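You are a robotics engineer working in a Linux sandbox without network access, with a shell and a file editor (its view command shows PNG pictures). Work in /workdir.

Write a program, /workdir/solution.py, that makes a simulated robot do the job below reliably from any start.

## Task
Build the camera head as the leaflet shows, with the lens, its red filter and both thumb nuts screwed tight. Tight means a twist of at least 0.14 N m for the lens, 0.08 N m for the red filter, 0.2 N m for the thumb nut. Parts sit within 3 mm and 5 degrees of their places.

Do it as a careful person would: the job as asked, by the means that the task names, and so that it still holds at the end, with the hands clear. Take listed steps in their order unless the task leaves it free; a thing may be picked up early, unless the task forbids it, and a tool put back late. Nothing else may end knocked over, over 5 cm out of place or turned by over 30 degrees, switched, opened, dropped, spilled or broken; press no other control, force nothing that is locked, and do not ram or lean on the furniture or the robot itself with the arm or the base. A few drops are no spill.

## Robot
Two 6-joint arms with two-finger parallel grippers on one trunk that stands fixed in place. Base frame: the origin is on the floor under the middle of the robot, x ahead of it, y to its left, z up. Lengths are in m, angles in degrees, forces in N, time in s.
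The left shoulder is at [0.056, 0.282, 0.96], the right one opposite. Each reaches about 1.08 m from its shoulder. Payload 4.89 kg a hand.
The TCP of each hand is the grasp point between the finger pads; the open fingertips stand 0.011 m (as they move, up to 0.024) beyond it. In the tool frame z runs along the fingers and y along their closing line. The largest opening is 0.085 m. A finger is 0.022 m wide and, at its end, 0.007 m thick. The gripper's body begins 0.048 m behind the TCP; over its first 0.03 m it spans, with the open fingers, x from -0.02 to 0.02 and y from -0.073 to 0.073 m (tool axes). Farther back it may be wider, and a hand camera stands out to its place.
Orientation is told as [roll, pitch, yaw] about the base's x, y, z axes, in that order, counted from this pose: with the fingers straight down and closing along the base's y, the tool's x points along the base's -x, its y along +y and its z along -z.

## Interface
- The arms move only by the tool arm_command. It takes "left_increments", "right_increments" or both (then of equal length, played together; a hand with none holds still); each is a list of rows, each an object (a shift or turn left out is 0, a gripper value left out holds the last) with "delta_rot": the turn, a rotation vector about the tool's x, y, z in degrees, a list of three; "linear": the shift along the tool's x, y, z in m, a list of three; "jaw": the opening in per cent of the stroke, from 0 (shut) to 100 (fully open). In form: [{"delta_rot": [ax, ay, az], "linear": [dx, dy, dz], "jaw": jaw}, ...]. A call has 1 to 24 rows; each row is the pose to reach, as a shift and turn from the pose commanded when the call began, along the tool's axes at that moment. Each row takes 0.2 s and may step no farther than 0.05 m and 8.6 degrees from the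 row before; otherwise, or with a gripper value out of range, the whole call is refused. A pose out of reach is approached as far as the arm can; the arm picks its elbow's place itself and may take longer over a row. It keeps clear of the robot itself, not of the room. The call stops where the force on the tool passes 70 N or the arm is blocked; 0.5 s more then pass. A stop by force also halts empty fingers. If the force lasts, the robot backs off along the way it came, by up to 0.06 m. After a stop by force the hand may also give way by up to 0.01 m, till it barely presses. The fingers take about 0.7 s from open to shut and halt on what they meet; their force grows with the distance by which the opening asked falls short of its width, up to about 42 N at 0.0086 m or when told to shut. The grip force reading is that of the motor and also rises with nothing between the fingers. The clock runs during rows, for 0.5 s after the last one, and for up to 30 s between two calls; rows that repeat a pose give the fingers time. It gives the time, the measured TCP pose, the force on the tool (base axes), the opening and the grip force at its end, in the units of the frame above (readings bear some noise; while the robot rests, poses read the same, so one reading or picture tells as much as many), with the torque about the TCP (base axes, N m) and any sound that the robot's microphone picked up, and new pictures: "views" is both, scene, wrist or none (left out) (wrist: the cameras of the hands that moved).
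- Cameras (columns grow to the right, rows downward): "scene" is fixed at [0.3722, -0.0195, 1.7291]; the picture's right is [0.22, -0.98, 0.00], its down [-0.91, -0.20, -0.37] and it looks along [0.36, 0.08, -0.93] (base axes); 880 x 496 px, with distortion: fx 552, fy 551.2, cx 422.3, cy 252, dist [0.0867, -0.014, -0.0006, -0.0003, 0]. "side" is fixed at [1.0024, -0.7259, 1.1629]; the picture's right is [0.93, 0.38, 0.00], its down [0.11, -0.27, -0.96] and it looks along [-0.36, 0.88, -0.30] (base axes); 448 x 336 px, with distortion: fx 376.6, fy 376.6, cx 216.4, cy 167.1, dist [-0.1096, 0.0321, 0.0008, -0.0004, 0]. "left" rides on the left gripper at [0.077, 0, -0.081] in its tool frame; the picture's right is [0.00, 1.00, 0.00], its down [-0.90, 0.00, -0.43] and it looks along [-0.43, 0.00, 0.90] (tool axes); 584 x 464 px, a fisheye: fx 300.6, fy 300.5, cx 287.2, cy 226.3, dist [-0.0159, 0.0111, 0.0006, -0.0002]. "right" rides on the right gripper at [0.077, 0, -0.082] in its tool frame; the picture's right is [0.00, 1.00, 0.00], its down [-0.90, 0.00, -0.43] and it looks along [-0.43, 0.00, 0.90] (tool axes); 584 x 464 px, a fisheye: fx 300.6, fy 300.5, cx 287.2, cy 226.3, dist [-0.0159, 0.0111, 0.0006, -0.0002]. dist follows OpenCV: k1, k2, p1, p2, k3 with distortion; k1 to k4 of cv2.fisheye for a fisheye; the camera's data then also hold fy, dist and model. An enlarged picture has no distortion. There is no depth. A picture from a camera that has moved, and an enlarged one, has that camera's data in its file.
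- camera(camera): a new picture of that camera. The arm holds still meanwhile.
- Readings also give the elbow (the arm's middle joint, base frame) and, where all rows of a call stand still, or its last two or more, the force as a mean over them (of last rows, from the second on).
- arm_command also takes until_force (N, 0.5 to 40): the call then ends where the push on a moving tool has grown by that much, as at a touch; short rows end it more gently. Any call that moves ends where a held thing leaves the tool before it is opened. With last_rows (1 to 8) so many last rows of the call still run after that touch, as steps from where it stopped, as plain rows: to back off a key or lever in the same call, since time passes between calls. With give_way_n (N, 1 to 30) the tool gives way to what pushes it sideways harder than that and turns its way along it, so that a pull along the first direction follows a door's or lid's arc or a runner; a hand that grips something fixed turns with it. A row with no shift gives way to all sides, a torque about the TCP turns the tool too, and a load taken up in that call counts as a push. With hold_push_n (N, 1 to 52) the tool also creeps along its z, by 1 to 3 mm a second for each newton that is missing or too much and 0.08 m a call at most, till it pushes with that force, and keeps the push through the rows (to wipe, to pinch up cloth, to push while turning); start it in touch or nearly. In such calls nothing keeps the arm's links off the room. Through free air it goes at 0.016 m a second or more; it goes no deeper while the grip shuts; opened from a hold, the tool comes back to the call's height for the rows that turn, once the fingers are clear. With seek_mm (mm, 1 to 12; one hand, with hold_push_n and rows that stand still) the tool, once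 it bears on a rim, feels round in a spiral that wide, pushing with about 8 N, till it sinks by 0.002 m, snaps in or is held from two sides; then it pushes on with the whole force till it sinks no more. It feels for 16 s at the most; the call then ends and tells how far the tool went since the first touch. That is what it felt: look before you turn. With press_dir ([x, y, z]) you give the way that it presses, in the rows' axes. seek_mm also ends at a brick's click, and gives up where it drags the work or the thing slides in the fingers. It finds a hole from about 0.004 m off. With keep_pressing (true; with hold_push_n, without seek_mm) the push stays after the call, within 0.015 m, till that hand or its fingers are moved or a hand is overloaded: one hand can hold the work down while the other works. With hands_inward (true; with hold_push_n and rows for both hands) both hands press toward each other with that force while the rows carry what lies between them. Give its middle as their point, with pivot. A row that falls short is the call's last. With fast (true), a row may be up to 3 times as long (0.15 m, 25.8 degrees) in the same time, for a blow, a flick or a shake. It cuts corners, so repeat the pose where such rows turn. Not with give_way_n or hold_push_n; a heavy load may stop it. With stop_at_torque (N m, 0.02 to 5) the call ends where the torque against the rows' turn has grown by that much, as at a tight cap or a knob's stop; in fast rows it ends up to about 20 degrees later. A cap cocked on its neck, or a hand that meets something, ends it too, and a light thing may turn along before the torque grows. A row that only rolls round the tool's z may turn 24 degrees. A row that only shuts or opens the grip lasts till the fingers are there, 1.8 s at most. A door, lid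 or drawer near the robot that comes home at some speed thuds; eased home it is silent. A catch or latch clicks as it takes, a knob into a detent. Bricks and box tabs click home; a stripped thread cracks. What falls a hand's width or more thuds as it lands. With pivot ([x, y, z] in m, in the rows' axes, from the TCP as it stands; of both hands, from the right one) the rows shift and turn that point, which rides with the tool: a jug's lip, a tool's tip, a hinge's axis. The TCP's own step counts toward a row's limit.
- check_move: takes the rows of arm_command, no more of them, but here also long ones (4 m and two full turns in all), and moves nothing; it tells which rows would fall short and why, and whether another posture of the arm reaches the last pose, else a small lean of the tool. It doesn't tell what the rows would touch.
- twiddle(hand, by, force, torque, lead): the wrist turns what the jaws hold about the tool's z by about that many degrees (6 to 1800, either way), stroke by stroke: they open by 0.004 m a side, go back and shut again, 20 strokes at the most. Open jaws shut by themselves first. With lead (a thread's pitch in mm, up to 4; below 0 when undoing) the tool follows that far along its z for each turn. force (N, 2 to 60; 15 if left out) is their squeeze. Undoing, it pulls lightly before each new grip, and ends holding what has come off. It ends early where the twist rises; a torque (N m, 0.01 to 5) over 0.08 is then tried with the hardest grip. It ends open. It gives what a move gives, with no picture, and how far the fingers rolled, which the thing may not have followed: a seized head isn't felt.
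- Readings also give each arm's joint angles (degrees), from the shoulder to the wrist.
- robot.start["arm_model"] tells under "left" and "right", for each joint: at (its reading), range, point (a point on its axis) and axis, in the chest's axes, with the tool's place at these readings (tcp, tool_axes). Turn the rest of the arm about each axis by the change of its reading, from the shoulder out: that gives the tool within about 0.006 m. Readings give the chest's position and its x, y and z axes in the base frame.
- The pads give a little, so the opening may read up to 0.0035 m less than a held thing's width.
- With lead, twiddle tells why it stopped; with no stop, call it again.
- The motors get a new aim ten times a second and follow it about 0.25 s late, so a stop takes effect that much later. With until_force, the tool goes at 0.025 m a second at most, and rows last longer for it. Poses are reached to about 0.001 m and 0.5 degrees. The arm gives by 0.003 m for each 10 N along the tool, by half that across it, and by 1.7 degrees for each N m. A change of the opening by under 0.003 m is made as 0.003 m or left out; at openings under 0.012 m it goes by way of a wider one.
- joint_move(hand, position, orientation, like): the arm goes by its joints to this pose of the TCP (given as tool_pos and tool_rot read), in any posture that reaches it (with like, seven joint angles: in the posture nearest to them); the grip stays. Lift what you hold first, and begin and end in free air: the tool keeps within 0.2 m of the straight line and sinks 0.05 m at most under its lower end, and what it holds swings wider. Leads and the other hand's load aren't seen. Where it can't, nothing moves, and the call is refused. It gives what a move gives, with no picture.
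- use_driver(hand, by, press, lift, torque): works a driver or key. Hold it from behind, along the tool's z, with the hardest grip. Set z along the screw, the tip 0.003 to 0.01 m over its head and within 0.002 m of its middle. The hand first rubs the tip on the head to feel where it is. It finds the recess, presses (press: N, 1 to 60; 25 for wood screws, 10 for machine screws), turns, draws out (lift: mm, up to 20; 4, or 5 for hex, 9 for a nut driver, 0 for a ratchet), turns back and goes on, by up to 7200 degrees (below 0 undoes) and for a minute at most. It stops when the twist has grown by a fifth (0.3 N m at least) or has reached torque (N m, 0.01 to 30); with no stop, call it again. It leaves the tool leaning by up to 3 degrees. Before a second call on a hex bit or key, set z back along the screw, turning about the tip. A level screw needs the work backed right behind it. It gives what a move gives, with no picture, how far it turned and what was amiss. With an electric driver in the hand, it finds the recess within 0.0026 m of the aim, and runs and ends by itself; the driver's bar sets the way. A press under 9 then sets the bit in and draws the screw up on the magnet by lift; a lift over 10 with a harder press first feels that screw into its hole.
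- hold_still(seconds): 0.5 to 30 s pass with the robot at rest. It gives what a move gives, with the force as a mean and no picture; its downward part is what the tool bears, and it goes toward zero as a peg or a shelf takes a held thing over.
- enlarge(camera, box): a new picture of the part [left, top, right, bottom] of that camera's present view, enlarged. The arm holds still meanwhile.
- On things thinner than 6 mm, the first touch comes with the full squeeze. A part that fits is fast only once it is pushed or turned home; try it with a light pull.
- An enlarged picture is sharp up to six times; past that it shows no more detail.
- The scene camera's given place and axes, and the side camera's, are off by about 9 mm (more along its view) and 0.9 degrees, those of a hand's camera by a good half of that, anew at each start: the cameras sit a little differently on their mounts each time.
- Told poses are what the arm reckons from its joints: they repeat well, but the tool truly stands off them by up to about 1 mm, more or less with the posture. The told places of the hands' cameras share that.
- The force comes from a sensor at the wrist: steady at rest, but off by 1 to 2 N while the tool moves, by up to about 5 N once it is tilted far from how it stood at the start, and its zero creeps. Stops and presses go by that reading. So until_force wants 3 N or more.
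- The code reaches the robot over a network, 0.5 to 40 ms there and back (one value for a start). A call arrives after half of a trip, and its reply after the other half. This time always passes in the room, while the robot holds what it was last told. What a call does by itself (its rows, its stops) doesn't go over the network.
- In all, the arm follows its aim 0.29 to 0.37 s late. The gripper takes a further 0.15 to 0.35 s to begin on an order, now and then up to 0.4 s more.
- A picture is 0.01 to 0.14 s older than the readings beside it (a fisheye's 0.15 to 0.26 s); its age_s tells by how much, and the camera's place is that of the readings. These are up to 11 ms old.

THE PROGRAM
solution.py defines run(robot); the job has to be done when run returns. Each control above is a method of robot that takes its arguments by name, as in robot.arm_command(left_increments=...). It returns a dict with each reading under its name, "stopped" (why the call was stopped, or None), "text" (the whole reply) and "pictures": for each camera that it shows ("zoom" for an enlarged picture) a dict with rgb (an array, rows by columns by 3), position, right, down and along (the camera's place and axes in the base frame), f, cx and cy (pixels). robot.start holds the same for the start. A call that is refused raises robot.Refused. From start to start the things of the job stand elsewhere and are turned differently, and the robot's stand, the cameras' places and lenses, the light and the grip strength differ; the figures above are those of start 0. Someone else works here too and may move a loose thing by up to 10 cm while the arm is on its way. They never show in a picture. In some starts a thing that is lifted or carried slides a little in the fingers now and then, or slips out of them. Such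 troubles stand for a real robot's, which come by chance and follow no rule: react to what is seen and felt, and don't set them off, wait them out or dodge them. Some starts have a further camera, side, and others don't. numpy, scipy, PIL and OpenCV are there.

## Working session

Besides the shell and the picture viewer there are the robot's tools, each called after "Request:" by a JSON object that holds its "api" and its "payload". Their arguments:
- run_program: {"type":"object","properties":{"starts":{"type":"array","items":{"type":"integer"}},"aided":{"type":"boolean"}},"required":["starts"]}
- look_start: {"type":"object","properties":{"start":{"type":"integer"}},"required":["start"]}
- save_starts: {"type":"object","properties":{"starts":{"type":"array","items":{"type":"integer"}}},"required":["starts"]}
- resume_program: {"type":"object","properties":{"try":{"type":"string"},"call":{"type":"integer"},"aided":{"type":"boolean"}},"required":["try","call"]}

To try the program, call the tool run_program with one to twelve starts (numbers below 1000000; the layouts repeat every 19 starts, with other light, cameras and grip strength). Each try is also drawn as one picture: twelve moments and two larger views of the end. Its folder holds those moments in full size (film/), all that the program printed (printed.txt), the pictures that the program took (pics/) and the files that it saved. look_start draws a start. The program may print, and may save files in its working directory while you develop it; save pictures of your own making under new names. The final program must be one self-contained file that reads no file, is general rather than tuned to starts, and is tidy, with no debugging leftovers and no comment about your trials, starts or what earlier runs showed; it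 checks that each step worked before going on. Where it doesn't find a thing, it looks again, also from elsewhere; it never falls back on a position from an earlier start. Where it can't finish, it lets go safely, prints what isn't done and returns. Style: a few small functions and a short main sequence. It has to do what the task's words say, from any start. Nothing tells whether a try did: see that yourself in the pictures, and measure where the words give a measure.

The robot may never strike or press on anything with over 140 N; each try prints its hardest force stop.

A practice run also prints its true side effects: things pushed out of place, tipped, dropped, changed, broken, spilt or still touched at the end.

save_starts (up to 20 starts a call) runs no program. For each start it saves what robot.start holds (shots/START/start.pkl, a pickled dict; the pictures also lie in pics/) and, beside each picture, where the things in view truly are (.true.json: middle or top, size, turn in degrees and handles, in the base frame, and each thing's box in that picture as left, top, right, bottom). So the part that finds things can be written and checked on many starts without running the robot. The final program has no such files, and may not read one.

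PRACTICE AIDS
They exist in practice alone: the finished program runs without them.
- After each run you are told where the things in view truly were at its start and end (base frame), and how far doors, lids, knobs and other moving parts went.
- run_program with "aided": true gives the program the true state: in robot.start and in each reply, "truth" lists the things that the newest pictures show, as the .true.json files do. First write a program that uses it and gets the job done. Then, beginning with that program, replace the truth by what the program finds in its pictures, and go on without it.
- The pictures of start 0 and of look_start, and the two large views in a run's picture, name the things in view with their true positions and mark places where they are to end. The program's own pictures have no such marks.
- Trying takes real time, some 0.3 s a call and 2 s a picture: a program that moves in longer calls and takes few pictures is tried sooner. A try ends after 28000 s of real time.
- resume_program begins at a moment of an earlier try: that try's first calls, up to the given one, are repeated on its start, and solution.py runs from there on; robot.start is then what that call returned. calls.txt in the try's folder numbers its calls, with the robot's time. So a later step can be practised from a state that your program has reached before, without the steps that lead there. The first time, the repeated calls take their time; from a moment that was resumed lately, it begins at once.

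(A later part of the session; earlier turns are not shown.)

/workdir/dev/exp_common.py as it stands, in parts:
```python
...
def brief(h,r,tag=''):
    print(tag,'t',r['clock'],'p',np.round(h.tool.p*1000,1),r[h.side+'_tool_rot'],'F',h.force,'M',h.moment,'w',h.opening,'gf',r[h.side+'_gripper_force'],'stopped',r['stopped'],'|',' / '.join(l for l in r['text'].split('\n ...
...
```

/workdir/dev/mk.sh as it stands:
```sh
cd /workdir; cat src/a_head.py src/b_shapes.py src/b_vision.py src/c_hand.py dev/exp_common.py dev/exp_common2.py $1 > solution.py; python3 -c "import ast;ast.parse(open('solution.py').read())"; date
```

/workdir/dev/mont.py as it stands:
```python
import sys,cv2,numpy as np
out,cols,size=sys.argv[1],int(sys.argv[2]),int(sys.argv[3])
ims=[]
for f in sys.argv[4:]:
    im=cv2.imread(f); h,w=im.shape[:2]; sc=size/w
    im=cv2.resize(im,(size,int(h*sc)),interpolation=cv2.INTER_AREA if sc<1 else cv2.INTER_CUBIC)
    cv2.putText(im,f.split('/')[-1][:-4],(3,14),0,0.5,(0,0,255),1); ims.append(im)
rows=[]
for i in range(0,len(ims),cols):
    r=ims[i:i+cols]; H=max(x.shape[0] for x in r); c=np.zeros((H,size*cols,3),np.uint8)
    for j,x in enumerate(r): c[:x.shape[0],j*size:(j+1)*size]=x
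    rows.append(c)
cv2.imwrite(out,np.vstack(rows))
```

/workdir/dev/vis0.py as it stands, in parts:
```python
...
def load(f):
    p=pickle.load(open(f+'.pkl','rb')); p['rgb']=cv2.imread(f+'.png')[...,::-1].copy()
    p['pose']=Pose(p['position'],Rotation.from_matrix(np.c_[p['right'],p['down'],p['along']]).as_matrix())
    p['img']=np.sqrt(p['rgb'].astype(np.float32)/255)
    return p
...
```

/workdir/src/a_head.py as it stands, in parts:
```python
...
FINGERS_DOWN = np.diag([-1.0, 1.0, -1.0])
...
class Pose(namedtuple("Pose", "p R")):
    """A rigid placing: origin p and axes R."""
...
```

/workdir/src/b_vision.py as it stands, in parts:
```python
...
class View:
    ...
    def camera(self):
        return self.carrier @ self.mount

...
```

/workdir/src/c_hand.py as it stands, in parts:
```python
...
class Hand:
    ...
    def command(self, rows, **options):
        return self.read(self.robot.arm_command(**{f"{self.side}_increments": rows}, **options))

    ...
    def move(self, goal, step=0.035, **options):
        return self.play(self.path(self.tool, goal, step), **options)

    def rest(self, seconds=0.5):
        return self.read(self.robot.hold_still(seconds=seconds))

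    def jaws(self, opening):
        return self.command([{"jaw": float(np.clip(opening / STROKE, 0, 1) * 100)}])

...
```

Request:
{"api": "run_program", "payload": {"starts": [0], "aided": true}}

```text
start 0: the program ran to its end; ended at 266 s after 106 calls; force stops 0; side effects: none; picture: runs/006_start0/film.png
truly, at the start (base frame, m): camera body middle [0.742, 0.094, 0.806], turned -43.0 degrees; ring light middle [0.946, 0.047, 0.759], turned 4.0 degrees; spacer middle [0.648, 0.243, 0.793], turned -43.0 degrees; spacer middle [0.597, 0.29, 0.793], turned -43.0 degrees; lens middle [0.651, -0.047, 0.768], turned -87.0 degrees; red filter middle [0.495, 0.082, 0.756], turned -88.0 degrees; thumb nut middle [0.602, 0.016, 0.757], turned 64.0 degrees; thumb nut middle [0.858, -0.059, 0.757], turned -167.0 degrees; camera kit board middle [0.712, 0.061, 0.754], turned -43.0 degrees
truly, at the end (base frame, m): camera body middle [0.743, 0.094, 0.806], turned -44.0 degrees; ring light middle [0.946, 0.047, 0.759], turned 4.0 degrees; spacer middle [0.648, 0.243, 0.793], turned -43.0 degrees; spacer middle [0.597, 0.29, 0.793], turned -43.0 degrees; lens middle [0.743, 0.094, 0.826], turned -45.0 degrees; red filter middle [0.495, 0.082, 0.756], turned -88.0 degrees; thumb nut middle [0.602, 0.016, 0.757], turned 64.0 degrees; thumb nut middle [0.858, -0.059, 0.757], turned -167.0 degrees; camera kit board middle [0.712, 0.061, 0.754], turned -43.0 degrees; leaflet middle [0.974, 0.324, 0.873], turned -42.0 degrees
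0.11 49.64] axis [  0.13  -0.09 -57.3 ] yaw 179.62
agree 0.8295820149072964
lens_held4 expected [ 0.53  0.11 49.64] axis [  0.13  -0.09 -57.3 ] yaw 179.62
lens_held4 seen [ 0.54  0.18 49.73] axis [ 2.00e-02 -1.70e-01 -5.73e+01] yaw 179.62
agree 0.771903515213867
foot [742.02  93.9  811.87] axis [-3.00e-02  1.50e-01  5.73e+01] yaw 45.28
True
insert t 159.9 p [742.6  94.8 856.6] [-0.3, 0.2, 44.9] F [0.6 0.3 0.4] M [0.01 0.06 0.01] w 0.0353 gf 41.7 stopped None | 
foot [-1.000e-02 -4.200e-01  5.676e+01] axis [-0.12  0.17 57.3 ] yaw 87.68
twiddle t 228.1 p [743.5  94.3 855.7] [-0.1, -0.3, -125.1] F [ 0.8 -0.2 -0.1] M [ 0.03  0.11 -0.02] w 0.0532 gf 0.0 stopped None | fingers rolled: 1070.0 / strokes: 7
{'stopped': None, 'clock': 228.1, 'right_tool_pos': [0.7435, 0.0943, 0.8557], 'right_tool_rot': [-0.1, -0.3, -125.1], 'right_wrist_force': [0.8, -0.2, -0.1], 'right_mean force': [0.58, 0.01, -0.57], 'right_moment': [0.03, 0.11, -0.02], 'right_gripper_width': 0.0532, 'right_gripper_force': 0.0, 'right_joint angles': [28.0, 58.7, 0.0, 43.5, 101.9, 90.0, 153.1], 'right_elbow': [0.3771, -0.2438, 1.1809], 'fingers rolled': 1070.0, 'strokes': 7, 'pictures': {}}
{'name': 'lens', 'centre': [0.743, 0.094, 0.827], 'size': [0.035, 0.035, 0.044], 'yaw': -44.0, 'tilt': 0, 'foot_top_z': [0.805, 0.849]} {'name': 'camera body', 'centre': [0.743, 0.094, 0.806], 'size': [0.156, 0.084, 0.113], 'yaw': -44.0, 'tilt': 0, 'foot_top_z': [0.75, 0.863]}
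twiddle t 266.4 p [742.7  94.3 855.1] [-0.9, 0.0, -66.0] F [ 0.1 -0.1  0.2] M [ 0.01  0.   -0.02] w 0.0525 gf 0.1 stopped the twist at the wrist rose to the torque asked for | fingers rolled: 307.0 / strokes: 4 / stopped: the twist at the wrist rose to the torque asked for
{'stopped': 'the twist at the wrist rose to the torque asked for', 'clock': 266.4, 'right_tool_pos': [0.7427, 0.0943, 0.8551], 'right_tool_rot': [-0.9, 0.0, -66.0], 'right_wrist_force': [0.1, -0.1, 0.2], 'right_mean force': [0.04, -0.02, 0.09], 'right_moment': [0.01, 0.0, -0.02], 'right_gripper_width': 0.0525, 'right_gripper_force': 0.1, 'right_joint angles': [27.9, 59.0, 0.0, 42.8, 100.9, 89.9, 93.9], 'right_elbow': [0.3792, -0.243, 1.1788], 'fingers rolled': 307.0, 'strokes': 4, 'pictures': {}}
{'name': 'lens', 'centre': [0.743, 0.094, 0.826], 'size': [0.035, 0.035, 0.044], 'yaw': -45.0, 'tilt': 0, 'foot_top_z': [0.804, 0.848]} {'name': 'camera body', 'centre': [0.743, 0.094, 0.806], 'size': [0.156, 0.084, 0.113], 'yaw': -44.0, 'tilt': 0, 'foot_top_z': [0.75, 0.863]}
```

```bash
cd /workdir/runs/006*; grep -v "^{" printed.txt | cut -c1-210 | head -44; python3 /workdir/dev/mont.py /workdir/dev/v.png 4 380 lens_held.png lens_held2.png lens_held3.png lens_held4.png
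```

```text
wide [742.38  94.37 751.98] axis [ 0.    0.15 57.3 ] yaw -41.95
fine [742.43  94.52 750.09] axis [1.00e-02 2.00e-02 5.73e+01] yaw -42.3
0.25479200180300077
touch t 37.9 p [742.6  94.7 831.9] [-0.2, 0.2, -42.5] F [ 0.6  0.  -0.7] M [0.03 0.07 0.  ] w 0.022 gf 0.0 stopped None | 
mount top 0.8078166691169264
fine2 [742.43  94.52 750.12] axis [1.00e-02 2.00e-02 5.73e+01] yaw -42.4
0.2550748953894829
mount right [-3.803, -2.07, -3.176, -0.119, 0.054, -0.257] body [0.74243, 0.09452, 0.75012] [-0.02, 0.008, -42.404]
lens0 [648.8  -69.77 767.45] axis [-2.320e+00  5.725e+01 -5.000e-02] yaw 2.32
agree 0.731558918311826
(array([ 0.34467527, -0.2504959 ,  1.22608292]), array([ 0.62833032, -0.08159927,  1.01471182]), array([0.5597752 , 0.03353628, 1.01471182]), array([0.64261779, 0.08286322, 0.98817961]), np.float64(122.02796256
touch on way False
down t 86.3 p [647.8 -38.6 778. ] [-0.2, -30.2, -87.1] F [-0.4  2.4  2. ] M [-0.15 -0.05  0.  ] w 0.0508 gf 0.1 stopped None | 
err [ 0.28585017 -0.56236641 -0.69687676]
shut t 87.7 p [647.7 -38.4 778.1] [-0.2, -30.2, -87.1] F [-0.1  2.4  2. ] M [-0.11  0.01 -0.02] w 0.0347 gf 41.5 stopped None | 
lift t 89.6 p [647.1 -38.6 828.4] [-0.2, -30.2, -87.1] F [-0.5  1.8  0.6] M [-0.13 -0.04  0.  ] w 0.0347 gf 42.1 stopped None | 
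lens_held expected [-21.64  -0.49  24.8 ] axis [ 49.54   0.48 -28.78] yaw 92.01
lens_held seen [-21.21   0.04  24.52] axis [ 4.955e+01  3.000e-02 -2.877e+01] yaw 91.62
agree 0.8437577068437555
Pose(p=array([ 0.72053385, -0.10054418,  0.78065817]), R=array([[-2.82151244e-02,  9.98462092e-01, -4.77216784e-02],
       [ 5.01318037e-01,  5.54369784e-02,  8.63485360e-01],
       [ 8.64802944e-01,  4.39608674e-04, -5.02111217e-01]])) (array([ 0.38953135, -0.43156658,  1.22804232]), array([ 0.62862744, -0.43995887,  0.91751594]), array([ 0.63332796, -0.30604134,  0.91751594]), arr
lens_held2 expected [-21.21   0.04  24.52] axis [ 4.955e+01  3.000e-02 -2.877e+01] yaw 91.62
lens_held2 seen [-21.21   0.03  24.5 ] axis [ 49.57   0.06 -28.73] yaw 91.65
agree 0.8573506420463268
True
set t 106.2 p [ 720.6 -101.2  780.7] [0.4, 60.0, -86.2] F [ 1.4 -2.3 -4.2] M [0.71 0.06 0.12] w 0.0347 gf 41.5 stopped None | 
foot [720.1  -90.6  750.08] axis [-0.13 -0.11 57.3 ] yaw 0.28
open t 107.6 p [ 720.6 -101.2  780.7] [0.3, 60.0, -86.2] F [ 1.4 -2.1 -4.6] M [0.73 0.07 0.13] w 0.0549 gf 0.0 stopped None | 
lens1 [720.4  -90.14 750.14] axis [-0.41 -0.22 57.29] yaw 0.28
agree 0.778900082613872
touch on way False
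down t 140.5 p [720.7 -90.4 799.5] [0.0, 0.1, -0.1] F [0.5 0.3 0.4] M [-0.05  0.06 -0.01] w 0.0508 gf 0.1 stopped None | 
err [ 0.48575533 -0.15979472 -0.15154709]
shut t 142.3 p [720.7 -90.3 799.7] [0.1, 0.1, -0.1] F [-0.2  0.7  1.2] M [ 0.02 -0.01 -0.01] w 0.0353 gf 41.8 stopped None | 
lift t 143.9 p [720.3 -90.8 829.4] [0.0, 0.1, -0.1] F [ 0.2  0.2 -1.5] M [-0.04  0.02 -0.02] w 0.0353 gf 42.1 stopped None | 
lens_held3 expected [ 0.21  0.26 49.36] axis [  0.51  -0.22 -57.29] yaw 179.62
lens_held3 seen [ 0.53  0.11 49.64] axis [  0.13  -0.09 -57.3 ] yaw 179.62
agree 0.8295820149072964
lens_held4 expected [ 0.53  0.11 49.64] axis [  0.13  -0.09 -57.3 ] yaw 179.62
lens_held4 seen [ 0.54  0.18 49.73] axis [ 2.00e-02 -1.70e-01 -5.73e+01] yaw 179.62
agree 0.771903515213867
foot [742.02  93.9  811.87] axis [-3.00e-02  1.50e-01  5.73e+01] yaw 45.28
True
```

View /workdir/dev/v.png

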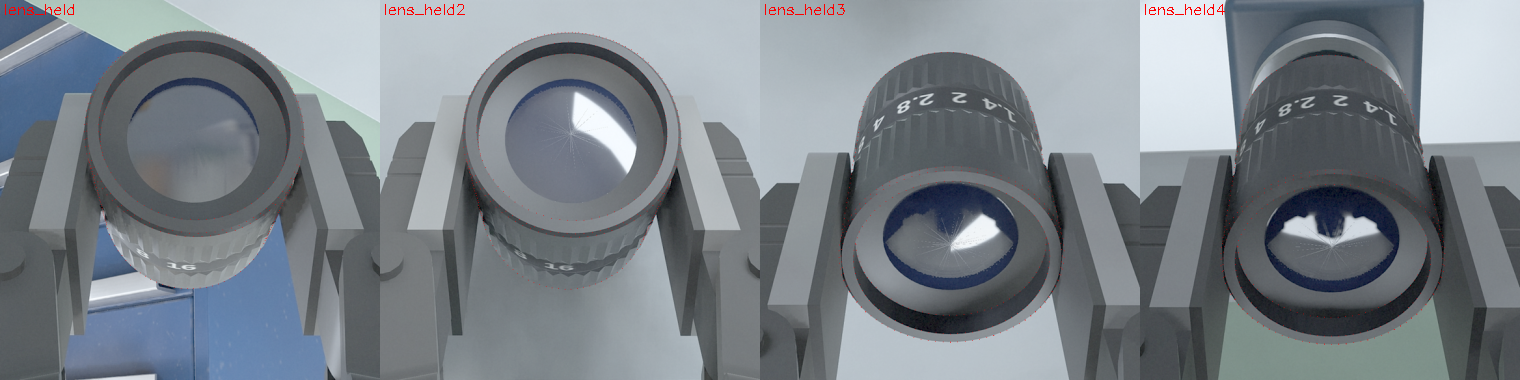

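```bash
cd /workdir; tail -8 runs/006_start0/calls.txt; cat >> dev/exp_common2.py <<'EOF'
def revive(robot,start):
    s=pickle.load(open(f'/workdir/shots/{start}/start.pkl','rb'))
    r=robot.hold_still(seconds=0.5); r['arm_model']=s['arm_model']; r['pictures']=s['pictures']; robot.start=r
    return Hand(robot,'left'),Hand(robot,'right')
def tru(robot,*names):
    t=robot.camera(camera='scene')['truth']
    print('   truth',[(x['name'],x['centre'],x['yaw'],x['tilt']) for x in t if x['name'] in names])
EOF
cat > dev/exp3.py <<'EOF'
def run(robot):
    L,h=revive(robot,0)
    brief(h,h.jaws(0),'shut'); brief(h,h.rest(),'rest')
    for k in range(14):
        r=h.command([{'delta_rot':[0,0,0.4 if k<8 else 2]}]*3); brief(h,r,'roll')
        if k%3==1: tru(robot,'lens','camera body')
    for k in range(10):
        r=h.command([{'delta_rot':[0,0,-0.4 if k<6 else -2]}]*3); brief(h,r,'back')
        if k%3==0: tru(robot,'lens','camera body')
    for k in range(6):
        r=h.command([{'linear':[0,0.0007,0]}]*3); brief(h,r,'push')
    tru(robot,'lens','camera body')
EOF
bash dev/mk.sh dev/exp3.py
```

```text
99 158.8 s arm_command
100 159.9 s hold_still
101 228.1 s twiddle
102 228.1 s camera
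103 228.2 s camera
104 266.4 s twiddle
105 266.4 s camera
106 266.5 s camera
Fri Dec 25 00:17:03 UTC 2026
```

Request:
{"api": "resume_program", "payload": {"try": "006_start0", "call": 104, "aided": true}}

```text
start 0: the program ran to its end; ended at 307 s after 43 calls; force stops 0; side effects: head lens is still touched; picture: runs/007_start0/film.png
truly, at the start (base frame, m): camera body middle [0.742, 0.094, 0.806], turned -43.0 degrees; ring light middle [0.946, 0.047, 0.759], turned 4.0 degrees; spacer middle [0.648, 0.243, 0.793], turned -43.0 degrees; spacer middle [0.597, 0.29, 0.793], turned -43.0 degrees; lens middle [0.651, -0.047, 0.768], turned -87.0 degrees; red filter middle [0.495, 0.082, 0.756], turned -88.0 degrees; thumb nut middle [0.602, 0.016, 0.757], turned 64.0 degrees; thumb nut middle [0.858, -0.059, 0.757], turned -167.0 degrees; camera kit board middle [0.712, 0.061, 0.754], turned -43.0 degrees
truly, at the end (base frame, m): camera body middle [0.745, 0.095, 0.807], turned -49.0 degrees; ring light middle [0.946, 0.047, 0.759], turned 4.0 degrees; spacer middle [0.648, 0.243, 0.793], turned -43.0 degrees; spacer middle [0.597, 0.29, 0.793], turned -43.0 degrees; lens middle [0.745, 0.095, 0.826], turned -48.0 degrees; red filter middle [0.495, 0.082, 0.756], turned -88.0 degrees; thumb nut middle [0.602, 0.016, 0.757], turned 64.0 degrees; thumb nut middle [0.858, -0.059, 0.757], turned -167.0 degrees; camera kit board middle [0.712, 0.061, 0.754], turned -43.0 degrees; leaflet middle [0.974, 0.324, 0.873], turned -42.0 degrees
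.2] M [ 0.02 -0.17  0.  ] w 0.0353 gf 41.7 stopped None | 
   truth [('camera body', [0.743, 0.094, 0.807], -50.0, 0), ('lens', [0.743, 0.094, 0.826], -58.0, 0)]
back t 289.6 p [742.9  95.  855. ] [-0.7, -0.3, -80.7] F [-0.4 -0.3  0. ] M [ 0.02  0.04 -0.26] w 0.0353 gf 41.7 stopped None | 
back t 290.9 p [742.9  95.  855. ] [-0.8, -0.3, -80.7] F [-0.4 -0.3  0.1] M [-0.01  0.02 -0.22] w 0.0353 gf 41.6 stopped None | 
back t 292.1 p [742.8  95.  855. ] [-0.8, -0.3, -80.1] F [0.2 0.1 0.1] M [-0.01  0.05 -0.28] w 0.0353 gf 41.3 stopped None | 
   truth [('camera body', [0.743, 0.094, 0.806], -50.0, 0), ('lens', [0.743, 0.094, 0.826], -57.0, 0)]
back t 293.4 p [742.8  95.  855. ] [-0.8, -0.3, -79.5] F [0.1 0.1 0.2] M [-0.01  0.02 -0.26] w 0.0353 gf 41.4 stopped None | 
back t 294.6 p [742.8  95.  855. ] [-0.8, -0.3, -79.5] F [0.1 0.2 0.3] M [-0.02  0.02 -0.26] w 0.0353 gf 42.6 stopped None | 
back t 295.8 p [742.8  95.  855. ] [-0.8, -0.3, -77.2] F [-0.1 -0.1  0.3] M [ 0.04 -0.02 -0.24] w 0.0353 gf 41.9 stopped None | 
   truth [('camera body', [0.743, 0.094, 0.806], -50.0, 0), ('lens', [0.743, 0.094, 0.826], -55.0, 0)]
back t 297.1 p [742.8  95.  855. ] [-0.8, -0.3, -75.3] F [-0.5  0.2  0.4] M [-0.02 -0.08 -0.26] w 0.0353 gf 41.5 stopped None | 
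back t 298.3 p [742.3  94.8 855. ] [-0.8, -0.2, -72.9] F [-1.1  1.7  0. ] M [ 0.03 -0.13 -0.09] w 0.0353 gf 42.4 stopped None | 
back t 299.5 p [742.4  94.8 855.1] [-0.9, -0.2, -71.2] F [ 0.2 -0.3  0.5] M [-0.01 -0.11 -0.23] w 0.0353 gf 41.4 stopped None | 
   truth [('camera body', [0.742, 0.094, 0.807], -49.0, 0), ('lens', [0.743, 0.094, 0.826], -49.0, 0)]
push t 300.8 p [742.9  95.1 855.3] [-1.2, -0.3, -71.2] F [-2.4 -0.8  0.7] M [-0.09  0.01 -0.22] w 0.0353 gf 41.8 stopped None | 
push t 302.0 p [743.1  95.3 855.3] [-1.4, -0.3, -71.2] F [-2.9 -1.2  0.8] M [-0.12  0.07 -0.23] w 0.0353 gf 41.7 stopped None | 
push t 303.2 p [743.4  95.5 855.4] [-1.6, -0.3, -71.2] F [-4.4 -1.   1.1] M [-0.2   0.11 -0.2 ] w 0.0353 gf 41.7 stopped None | 
push t 304.4 p [743.5  95.4 855.4] [-1.6, -0.3, -71.1] F [-4.2 -1.3  0.8] M [-0.16  0.15 -0.18] w 0.0353 gf 41.7 stopped None | 
push t 305.6 p [744.   95.6 855.5] [-1.7, -0.3, -71.1] F [-4.8 -1.4  1. ] M [-0.19  0.15 -0.18] w 0.0353 gf 41.7 stopped None | 
push t 306.9 p [745.5  95.9 855.6] [-1.6, -0.2, -71.0] F [-3.9 -1.2  0.1] M [-0.11  0.13 -0.11] w 0.0353 gf 41.7 stopped None | 
   truth [('camera body', [0.745, 0.095, 0.807], -49.0, 1), ('lens', [0.745, 0.095, 0.826], -48.0, 1)]
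```

```bash
cd /workdir/runs/007*; cut -c1-125 printed.txt | head -24
```

```text
shut t 268.8 p [742.6  94.1 855.3] [-0.9, 0.0, -66.0] F [0.  0.2 0.5] M [-0.05  0.02 -0.01] w 0.0353 gf 41.9 stopped None | 
rest t 269.9 p [742.6  94.1 855.3] [-0.9, 0.0, -65.9] F [-0.2  0.3  0.3] M [-0.06 -0.01 -0.01] w 0.0353 gf 42.0 stopped None 
roll t 271.1 p [742.6  94.1 855.3] [-0.9, 0.0, -66.1] F [0.4 0.  0.2] M [-0.01  0.03  0.18] w 0.0353 gf 41.7 stopped None | 
roll t 272.3 p [742.6  94.  855.2] [-1.0, 0.0, -66.2] F [0.3 0.4 0.2] M [-0.05  0.02  0.19] w 0.0353 gf 42.1 stopped None | 
   truth [('camera body', [0.743, 0.094, 0.806], -44.0, 0), ('lens', [0.743, 0.094, 0.826], -45.0, 0)]
roll t 273.6 p [742.6  94.  855.2] [-1.0, 0.0, -66.8] F [0.5 0.2 0.4] M [-0.02  0.03  0.19] w 0.0353 gf 42.2 stopped None | 
roll t 274.8 p [742.6  94.  855.2] [-1.0, 0.1, -67.4] F [0.4 0.1 0.4] M [0.   0.02 0.22] w 0.0353 gf 41.5 stopped None | 
roll t 276.0 p [742.6  94.  855.2] [-1.0, 0.1, -67.5] F [0.2 0.2 0.6] M [-0.01  0.    0.14] w 0.0353 gf 41.6 stopped None | 
   truth [('camera body', [0.743, 0.094, 0.806], -44.0, 0), ('lens', [0.743, 0.094, 0.826], -46.0, 0)]
roll t 277.3 p [742.6  94.  855.2] [-1.1, 0.1, -68.1] F [0.  0.5 0.3] M [-0.07 -0.02  0.2 ] w 0.0353 gf 41.3 stopped None | 
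roll t 278.5 p [742.6  94.  855.2] [-1.1, 0.1, -68.1] F [0.3 0.4 0.4] M [-0.05  0.04  0.18] w 0.0353 gf 41.7 stopped None | 
roll t 279.7 p [742.7  94.  855.2] [-1.1, 0.2, -68.7] F [-0.2  0.3  0.5] M [-0.04 -0.02  0.2 ] w 0.0353 gf 42.0 stopped None 
   truth [('camera body', [0.743, 0.094, 0.806], -44.0, 0), ('lens', [0.743, 0.094, 0.826], -48.0, 0)]
roll t 281.0 p [742.7  94.  855.2] [-1.1, 0.2, -70.7] F [-0.1  0.4  0.3] M [-0.07 -0.04  0.21] w 0.0353 gf 41.7 stopped None 
roll t 282.2 p [742.7  94.  855.2] [-1.2, 0.2, -73.0] F [ 0.4  0.2 -0.1] M [-0.04  0.02  0.2 ] w 0.0353 gf 42.1 stopped None 
roll t 283.4 p [742.6  94.2 855.2] [-1.1, -0.1, -74.5] F [-0.2  0.3  0. ] M [0.   0.02 0.24] w 0.0353 gf 42.0 stopped None | 
   truth [('camera body', [0.743, 0.094, 0.806], -45.0, 0), ('lens', [0.743, 0.094, 0.826], -53.0, 0)]
roll t 284.7 p [742.5  94.5 855.1] [-1.0, 0.0, -76.6] F [0.  0.4 0.1] M [ 0.18 -0.01  0.29] w 0.0353 gf 42.0 stopped None | 
roll t 285.9 p [742.6  94.9 855. ] [-0.8, 0.1, -78.8] F [-0.2  0.4  0.2] M [ 0.1  -0.05  0.23] w 0.0353 gf 41.5 stopped None 
roll t 287.1 p [742.8  94.9 855. ] [-0.7, -0.2, -80.8] F [1.  2.8 0.1] M [0.02 0.05 0.21] w 0.0353 gf 41.6 stopped None | 
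   truth [('camera body', [0.743, 0.094, 0.807], -50.0, 0), ('lens', [0.743, 0.094, 0.826], -58.0, 0)]
back t 288.4 p [742.9  95.  855. ] [-0.8, -0.3, -80.8] F [0.1 0.3 0.2] M [ 0.02 -0.17  0.  ] w 0.0353 gf 41.7 stopped None | 
   truth [('camera body', [0.743, 0.094, 0.807], -50.0, 0), ('lens', [0.743, 0.094, 0.826], -58.0, 0)]
back t 289.6 p [742.9  95.  855. ] [-0.7, -0.3, -80.7] F [-0.4 -0.3  0. ] M [ 0.02  0.04 -0.26] w 0.0353 gf 41.7 stopped None
```

```bash
cd /workdir; cat > dev/exp4.py <<'EOF'
def run(robot):
    L=Hand(robot,'left');R=Hand(robot,'right')
    for h in (L,R):
        h.move(Pose(np.r_[h.tool.p[:2],1.12],FINGERS_DOWN)); r=h.move(Pose(np.array([0.36,0.53*h.sign,1.15]),FINGERS_DOWN)); brief(h,r,'park')
    H,W=robot.start['pictures']['scene']['rgb'].shape[:2]; tiles=[]
    for a,b in product((0,.46),repeat=2):
        r=robot.enlarge(camera='scene',box=[int(a*W),int(b*H),int((a+.54)*W),int((b+.54)*H)]); tiles.append(r['pictures']['zoom'])
    r=robot.camera(camera='scene')
    pickle.dump((tiles,r['pictures']['scene'],r['truth']),open('survey.pkl','wb'))
EOF
bash dev/mk.sh dev/exp4.py
```

```text
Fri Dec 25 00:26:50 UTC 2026
```

Request:
{"api": "run_program", "payload": {"starts": [19,20,21,22,23,24,25,26,27,28], "aided": true}}

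```text
start 19: the program ran to its end; ended at 12 s after 9 calls; force stops 0; side effects: none; picture: runs/008_start19/film.png
truly, at the start (base frame, m): camera body middle [0.742, 0.094, 0.806], turned -43.0 degrees; ring light middle [0.946, 0.047, 0.759], turned 4.0 degrees; spacer middle [0.648, 0.243, 0.793], turned -43.0 degrees; spacer middle [0.597, 0.29, 0.793], turned -43.0 degrees; lens middle [0.651, -0.047, 0.768], turned -87.0 degrees; red filter middle [0.495, 0.082, 0.756], turned -88.0 degrees; thumb nut middle [0.602, 0.016, 0.757], turned 64.0 degrees; thumb nut middle [0.858, -0.059, 0.757], turned -167.0 degrees; camera kit board middle [0.712, 0.061, 0.754], turned -43.0 degrees; leaflet middle [0.974, 0.324, 0.873], turned -42.0 degrees
truly, at the end (base frame, m): camera body middle [0.742, 0.094, 0.806], turned -43.0 degrees; ring light middle [0.946, 0.047, 0.759], turned 4.0 degrees; spacer middle [0.648, 0.243, 0.793], turned -43.0 degrees; spacer middle [0.597, 0.29, 0.793], turned -43.0 degrees; lens middle [0.651, -0.047, 0.768], turned -87.0 degrees; red filter middle [0.495, 0.082, 0.756], turned -88.0 degrees; thumb nut middle [0.602, 0.016, 0.757], turned 64.0 degrees; thumb nut middle [0.858, -0.059, 0.757], turned -167.0 degrees
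park t 5.4 p [ 360.2  529.9 1150.5] [0.0, 0.1, 0.0] F [ 0.2  0.1 -1.2] M [-0.02  0.03  0.01] w 0.0851 gf 0.0 stopped None | 
park t 11.6 p [ 360.6 -529.8 1149.5] [0.0, 0.0, 0.0] F [ 0.2 -0.7  0.1] M [ 0.08  0.05 -0.01] w 0.0851 gf 0.1 stopped None |

start 20: the program ran to its end; ended at 12 s after 9 calls; force stops 0; side effects: none; picture: runs/008_start20/film.png
truly, at the start (base frame, m): camera body middle [0.481, -0.034, 0.806], turned -91.0 degrees; ring light middle [0.609, -0.024, 0.757], turned -91.0 degrees; spacer middle [0.529, 0.136, 0.793], turned -91.0 degrees; spacer middle [0.53, 0.206, 0.793], turned -91.0 degrees; lens middle [0.431, 0.153, 0.768], turned 147.0 degrees; red filter middle [0.363, 0.18, 0.756], turned -5.0 degrees; thumb nut middle [0.518, -0.151, 0.757], turned -143.0 degrees; thumb nut middle [0.363, -0.351, 0.752], turned 161.0 degrees; leaflet middle [0.793, -0.018, 0.873], turned -96.0 degrees; camera kit board middle [0.436, -0.033, 0.754], turned -91.0 degrees
truly, at the end (base frame, m): camera body middle [0.481, -0.034, 0.806], turned -91.0 degrees; ring light middle [0.609, -0.024, 0.757], turned -91.0 degrees; spacer middle [0.529, 0.136, 0.793], turned -91.0 degrees; spacer middle [0.53, 0.206, 0.793], turned -91.0 degrees; lens middle [0.431, 0.153, 0.768], turned 147.0 degrees; red filter middle [0.363, 0.18, 0.756], turned -5.0 degrees; thumb nut middle [0.518, -0.151, 0.757], turned -143.0 degrees; thumb nut middle [0.363, -0.351, 0.752], turned 161.0 degrees
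park t 5.6 p [ 360.1  529.5 1150.4] [0.0, 0.1, 0.0] F [-0.1  0.1 -0.2] M [-0.01 -0.01  0.  ] w 0.0851 gf 0.0 stopped None | 
park t 11.6 p [ 358.4 -528.8 1150.5] [-0.1, -0.1, -0.3] F [ 0.5  0.2 -0.2] M [-0.03  0.08 -0.01] w 0.0851 gf 0.0 stopped None |

start 21: the program ran to its end; ended at 12 s after 9 calls; force stops 0; side effects: none; picture: runs/008_start21/film.png
truly, at the start (base frame, m): camera body middle [0.801, -0.051, 0.806], turned -43.0 degrees; ring light middle [0.775, -0.235, 0.759], turned 139.0 degrees; spacer middle [0.708, 0.098, 0.793], turned -43.0 degrees; spacer middle [0.657, 0.146, 0.793], turned -43.0 degrees; lens middle [0.655, 0.073, 0.768], turned 157.0 degrees; red filter middle [0.583, -0.06, 0.756], turned 149.0 degrees; thumb nut middle [0.883, 0.0, 0.757], turned -168.0 degrees; thumb nut middle [1.043, -0.186, 0.757], turned 94.0 degrees; camera kit board middle [0.77, -0.084, 0.754], turned -43.0 degrees; leaflet middle [0.987, 0.183, 0.873], turned -58.0 degrees
truly, at the end (base frame, m): camera body middle [0.801, -0.051, 0.806], turned -43.0 degrees; ring light middle [0.775, -0.235, 0.759], turned 139.0 degrees; spacer middle [0.708, 0.098, 0.793], turned -43.0 degrees; spacer middle [0.657, 0.146, 0.793], turned -43.0 degrees; lens middle [0.655, 0.073, 0.768], turned 157.0 degrees; red filter middle [0.583, -0.06, 0.756], turned 149.0 degrees; thumb nut middle [0.883, 0.0, 0.757], turned -168.0 degrees; thumb nut middle [1.043, -0.186, 0.757], turned 94.0 degrees
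park t 6.0 p [ 359.4  529.9 1150. ] [0.0, 0.0, -0.1] F [-0.6 -0.2 -1.4] M [ 0.02 -0.08 -0.01] w 0.0852 gf 0.1 stopped None | 
park t 12.2 p [ 359.6 -530.1 1149.3] [0.0, 0.0, 0.0] F [ 0.3 -0.1 -0.2] M [0.02 0.04 0.  ] w 0.0852 gf 0.0 stopped None |

start 22: the program ran to its end; ended at 12 s after 9 calls; force stops 0; side effects: none; picture: runs/008_start22/film.png
truly, at the start (base frame, m): camera body middle [0.741, -0.115, 0.806], turned -45.0 degrees; ring light middle [0.629, -0.249, 0.759], turned 95.0 degrees; spacer middle [0.652, 0.036, 0.793], turned -45.0 degrees; spacer middle [0.602, 0.085, 0.793], turned -45.0 degrees; lens middle [0.834, -0.194, 0.768], turned 134.0 degrees; red filter middle [0.739, 0.058, 0.753], turned -147.0 degrees; thumb nut middle [0.968, -0.287, 0.757], turned -137.0 degrees; thumb nut middle [0.798, -0.31, 0.757], turned 105.0 degrees; camera kit board middle [0.71, -0.147, 0.754], turned -45.0 degrees
truly, at the end (base frame, m): camera body middle [0.741, -0.115, 0.806], turned -45.0 degrees; ring light middle [0.629, -0.249, 0.759], turned 95.0 degrees; spacer middle [0.652, 0.036, 0.793], turned -45.0 degrees; spacer middle [0.602, 0.085, 0.793], turned -45.0 degrees; lens middle [0.834, -0.194, 0.768], turned 134.0 degrees; red filter middle [0.739, 0.058, 0.753], turned -147.0 degrees; thumb nut middle [0.968, -0.287, 0.757], turned -137.0 degrees; thumb nut middle [0.798, -0.31, 0.757], turned 105.0 degrees
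park t 6.5 p [ 361.1  530.3 1149.6] [-0.1, 0.0, 0.1] F [-0.2 -1.   0.1] M [ 0.15 -0.03 -0.01] w 0.0853 gf 0.0 stopped None | 
park t 11.9 p [ 360.1 -530.8 1150.1] [0.0, 0.0, 0.0] F [0.4 0.4 0.1] M [-0.05  0.06 -0.02] w 0.0853 gf 0.0 stopped None |

start 23: the program ran to its end; ended at 11 s after 9 calls; force stops 0; side effects: none; picture: runs/008_start23/film.png
truly, at the start (base frame, m): camera body middle [0.723, 0.024, 0.806], turned -45.0 degrees; ring light middle [0.88, 0.052, 0.756], turned 158.0 degrees; spacer middle [0.634, 0.176, 0.793], turned -45.0 degrees; spacer middle [0.584, 0.225, 0.793], turned -45.0 degrees; lens middle [0.634, -0.153, 0.768], turned -128.0 degrees; red filter middle [0.726, 0.174, 0.756], turned 83.0 degrees; thumb nut middle [0.832, -0.303, 0.757], turned 88.0 degrees; thumb nut middle [0.715, -0.244, 0.757], turned -130.0 degrees; camera kit board middle [0.691, -0.008, 0.754], turned -45.0 degrees; leaflet middle [0.964, 0.237, 0.873], turned -43.0 degrees
truly, at the end (base frame, m): camera body middle [0.723, 0.024, 0.806], turned -45.0 degrees; ring light middle [0.88, 0.052, 0.756], turned 158.0 degrees; spacer middle [0.634, 0.176, 0.793], turned -45.0 degrees; spacer middle [0.584, 0.225, 0.793], turned -45.0 degrees; lens middle [0.634, -0.153, 0.768], turned -128.0 degrees; red filter middle [0.726, 0.174, 0.756], turned 83.0 degrees; thumb nut middle [0.832, -0.303, 0.757], turned 88.0 degrees; thumb nut middle [0.715, -0.244, 0.757], turned -130.0 degrees
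park t 5.8 p [ 359.7  529.  1151. ] [0.0, -0.1, -0.1] F [ 0.4 -0.9 -0.2] M [ 0.11  0.05 -0.01] w 0.0853 gf 0.1 stopped None | 
park t 11.2 p [ 360.  -530.  1150.5] [0.0, 0.0, 0.0] F [ 0.9 -0.1  0.2] M [ 0.02  0.14 -0.01] w 0.0853 gf 0.0 stopped None |

start 24: the program ran to its end; ended at 12 s after 9 calls; force stops 0; side effects: none; picture: runs/008_start24/film.png
truly, at the start (base frame, m): camera body middle [0.751, -0.032, 0.806], turned -53.0 degrees; ring light middle [0.915, -0.143, 0.759], turned -127.0 degrees; spacer middle [0.684, 0.131, 0.793], turned -53.0 degrees; spacer middle [0.642, 0.187, 0.793], turned -53.0 degrees; lens middle [0.73, 0.093, 0.768], turned -138.0 degrees; red filter middle [0.647, 0.11, 0.756], turned -133.0 degrees; thumb nut middle [0.651, 0.047, 0.757], turned 129.0 degrees; thumb nut middle [0.753, -0.174, 0.757], turned 18.0 degrees; camera kit board middle [0.715, -0.059, 0.754], turned -53.0 degrees; leaflet middle [0.94, 0.191, 0.873], turned -39.0 degrees
truly, at the end (base frame, m): camera body middle [0.751, -0.032, 0.806], turned -53.0 degrees; ring light middle [0.915, -0.143, 0.759], turned -127.0 degrees; spacer middle [0.684, 0.131, 0.793], turned -53.0 degrees; spacer middle [0.642, 0.187, 0.793], turned -53.0 degrees; lens middle [0.73, 0.093, 0.768], turned -138.0 degrees; red filter middle [0.647, 0.11, 0.756], turned -133.0 degrees; thumb nut middle [0.651, 0.047, 0.757], turned 129.0 degrees; thumb nut middle [0.753, -0.174, 0.757], turned 18.0 degrees
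park t 5.6 p [ 360.2  530.  1149.8] [0.0, 0.0, 0.0] F [ 0.3 -0.6 -0.1] M [ 0.09  0.04 -0.01] w 0.0851 gf 0.1 stopped None | 
park t 11.6 p [ 360.2 -529.7 1149.6] [0.0, 0.0, 0.0] F [ 0.3  0.4 -0.2] M [-0.07  0.06  0.01] w 0.0851 gf 0.1 stopped None |

start 25: the program ran to its end; ended at 12 s after 9 calls; force stops 0; side effects: none; picture: runs/008_start25/film.png
truly, at the start (base frame, m): camera body middle [0.494, -0.381, 0.806], turned -89.0 degrees; ring light middle [0.55, -0.615, 0.759], turned 69.0 degrees; spacer middle [0.537, -0.21, 0.793], turned -89.0 degrees; spacer middle [0.536, -0.14, 0.793], turned -89.0 degrees; lens middle [0.336, -0.483, 0.768], turned -109.0 degrees; red filter middle [0.504, -0.06, 0.751], turned -39.0 degrees; thumb nut middle [0.333, -0.298, 0.757], turned 74.0 degrees; thumb nut middle [0.323, -0.683, 0.757], turned 126.0 degrees; camera kit board middle [0.449, -0.382, 0.754], turned -89.0 degrees
truly, at the end (base frame, m): camera body middle [0.494, -0.381, 0.806], turned -89.0 degrees; ring light middle [0.55, -0.615, 0.759], turned 69.0 degrees; spacer middle [0.537, -0.21, 0.793], turned -89.0 degrees; spacer middle [0.536, -0.14, 0.793], turned -89.0 degrees; lens middle [0.336, -0.483, 0.768], turned -109.0 degrees; red filter middle [0.504, -0.06, 0.751], turned -39.0 degrees; thumb nut middle [0.333, -0.298, 0.757], turned 74.0 degrees; thumb nut middle [0.323, -0.683, 0.757], turned 126.0 degrees; camera kit board middle [0.449, -0.382, 0.754], turned -89.0 degrees
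park t 7.0 p [ 359.4  529.8 1149.4] [0.0, 0.0, 0.0] F [ 0.1 -0.4  0. ] M [0.06 0.   0.01] w 0.0853 gf 0.0 stopped None | 
park t 11.6 p [ 359.8 -530.5 1149.7] [0.0, 0.0, 0.0] F [0.6 0.4 0. ] M [-0.04  0.07  0.  ] w 0.0853 gf 0.0 stopped None |

start 26: the program ran to its end; ended at 12 s after 9 calls; force stops 0; side effects: none; picture: runs/008_start26/film.png
truly, at the start (base frame, m): camera body middle [0.721, -0.023, 0.806], turned -48.0 degrees; ring light middle [0.89, -0.136, 0.759], turned 77.0 degrees; spacer middle [0.642, 0.134, 0.793], turned -48.0 degrees; spacer middle [0.595, 0.186, 0.793], turned -48.0 degrees; lens middle [0.505, -0.001, 0.768], turned -158.0 degrees; red filter middle [0.76, 0.087, 0.756], turned 8.0 degrees; thumb nut middle [0.611, -0.191, 0.757], turned -119.0 degrees; thumb nut middle [0.738, -0.218, 0.757], turned 177.0 degrees; camera kit board middle [0.687, -0.053, 0.754], turned -48.0 degrees; leaflet middle [0.963, 0.189, 0.873], turned -50.0 degrees
truly, at the end (base frame, m): camera body middle [0.721, -0.023, 0.806], turned -48.0 degrees; ring light middle [0.89, -0.136, 0.759], turned 77.0 degrees; spacer middle [0.642, 0.134, 0.793], turned -48.0 degrees; spacer middle [0.595, 0.186, 0.793], turned -48.0 degrees; lens middle [0.505, -0.001, 0.768], turned -158.0 degrees; red filter middle [0.76, 0.087, 0.756], turned 8.0 degrees; thumb nut middle [0.611, -0.191, 0.757], turned -119.0 degrees; thumb nut middle [0.738, -0.218, 0.757], turned 177.0 degrees
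park t 5.6 p [ 359.8  530.2 1150.4] [0.0, 0.0, 0.0] F [0.5 0.  0.5] M [0.01 0.08 0.  ] w 0.0852 gf 0.0 stopped None | 
park t 11.4 p [ 360.3 -529.9 1152.3] [-0.3, 0.0, 0.0] F [0.4 0.3 0.5] M [-0.04  0.06  0.  ] w 0.0852 gf 0.1 stopped None |

start 27: the program ran to its end; ended at 11 s after 9 calls; force stops 0; side effects: none; picture: runs/008_start27/film.png
truly, at the start (base frame, m): camera body middle [0.659, -0.024, 0.806], turned -42.0 degrees; ring light middle [0.785, -0.205, 0.759], turned 143.0 degrees; spacer middle [0.563, 0.123, 0.793], turned -42.0 degrees; spacer middle [0.511, 0.17, 0.793], turned -42.0 degrees; lens middle [0.671, 0.238, 0.758], turned -164.0 degrees; red filter middle [0.366, 0.073, 0.756], turned -55.0 degrees; thumb nut middle [0.783, -0.337, 0.757], turned -79.0 degrees; thumb nut middle [0.524, -0.13, 0.757], turned 160.0 degrees; camera kit board middle [0.628, -0.058, 0.754], turned -42.0 degrees; leaflet middle [0.901, 0.145, 0.873], turned -47.0 degrees
truly, at the end (base frame, m): camera body middle [0.659, -0.024, 0.806], turned -42.0 degrees; ring light middle [0.785, -0.205, 0.759], turned 143.0 degrees; spacer middle [0.563, 0.123, 0.793], turned -42.0 degrees; spacer middle [0.511, 0.17, 0.793], turned -42.0 degrees; lens middle [0.671, 0.238, 0.758], turned -164.0 degrees; red filter middle [0.366, 0.073, 0.756], turned -55.0 degrees; thumb nut middle [0.783, -0.337, 0.757], turned -79.0 degrees; thumb nut middle [0.524, -0.13, 0.757], turned 160.0 degrees
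park t 5.7 p [ 359.7  529.8 1150.1] [0.0, 0.0, 0.0] F [ 0.2 -0.3 -0.1] M [0.05 0.03 0.  ] w 0.0851 gf 0.0 stopped None | 
park t 11.3 p [ 360.2 -529.6 1150.6] [0.0, 0.1, 0.1] F [-0.3  0.3 -0.2] M [-0.04 -0.04 -0.01] w 0.0851 gf 0.1 stopped None |

start 28: the program ran to its end; ended at 12 s after 9 calls; force stops 0; side effects: none; picture: runs/008_start28/film.png
truly, at the start (base frame, m): camera body middle [0.724, 0.052, 0.806], turned -47.0 degrees; ring light middle [0.913, -0.091, 0.759], turned 5.0 degrees; spacer middle [0.641, 0.207, 0.793], turned -47.0 degrees; spacer middle [0.594, 0.258, 0.793], turned -47.0 degrees; lens middle [0.552, 0.335, 0.764], turned 140.0 degrees; red filter middle [0.567, 0.084, 0.756], turned -47.0 degrees; thumb nut middle [0.515, -0.021, 0.757], turned 107.0 degrees; thumb nut middle [0.822, -0.279, 0.757], turned 36.0 degrees; leaflet middle [0.835, 0.29, 0.873], turned -45.0 degrees; camera kit board middle [0.691, 0.021, 0.754], turned -47.0 degrees
truly, at the end (base frame, m): camera body middle [0.724, 0.052, 0.806], turned -47.0 degrees; ring light middle [0.913, -0.091, 0.759], turned 5.0 degrees; spacer middle [0.641, 0.207, 0.793], turned -47.0 degrees; spacer middle [0.594, 0.258, 0.793], turned -47.0 degrees; lens middle [0.552, 0.335, 0.764], turned 140.0 degrees; red filter middle [0.567, 0.084, 0.756], turned -47.0 degrees; thumb nut middle [0.515, -0.021, 0.757], turned 107.0 degrees; thumb nut middle [0.822, -0.279, 0.757], turned 36.0 degrees
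park t 5.2 p [ 359.7  530.1 1149.8] [-0.1, 0.0, 0.0] F [ 0.7 -0.3 -0.2] M [0.05 0.11 0.02] w 0.0853 gf 0.1 stopped None | 
park t 11.5 p [ 360.1 -530.1 1150.8] [0.0, 0.0, 0.0] F [ 0.2  0.3 -0.2] M [-0.04  0.05  0.  ] w 0.0853 gf 0.0 stopped None |
```

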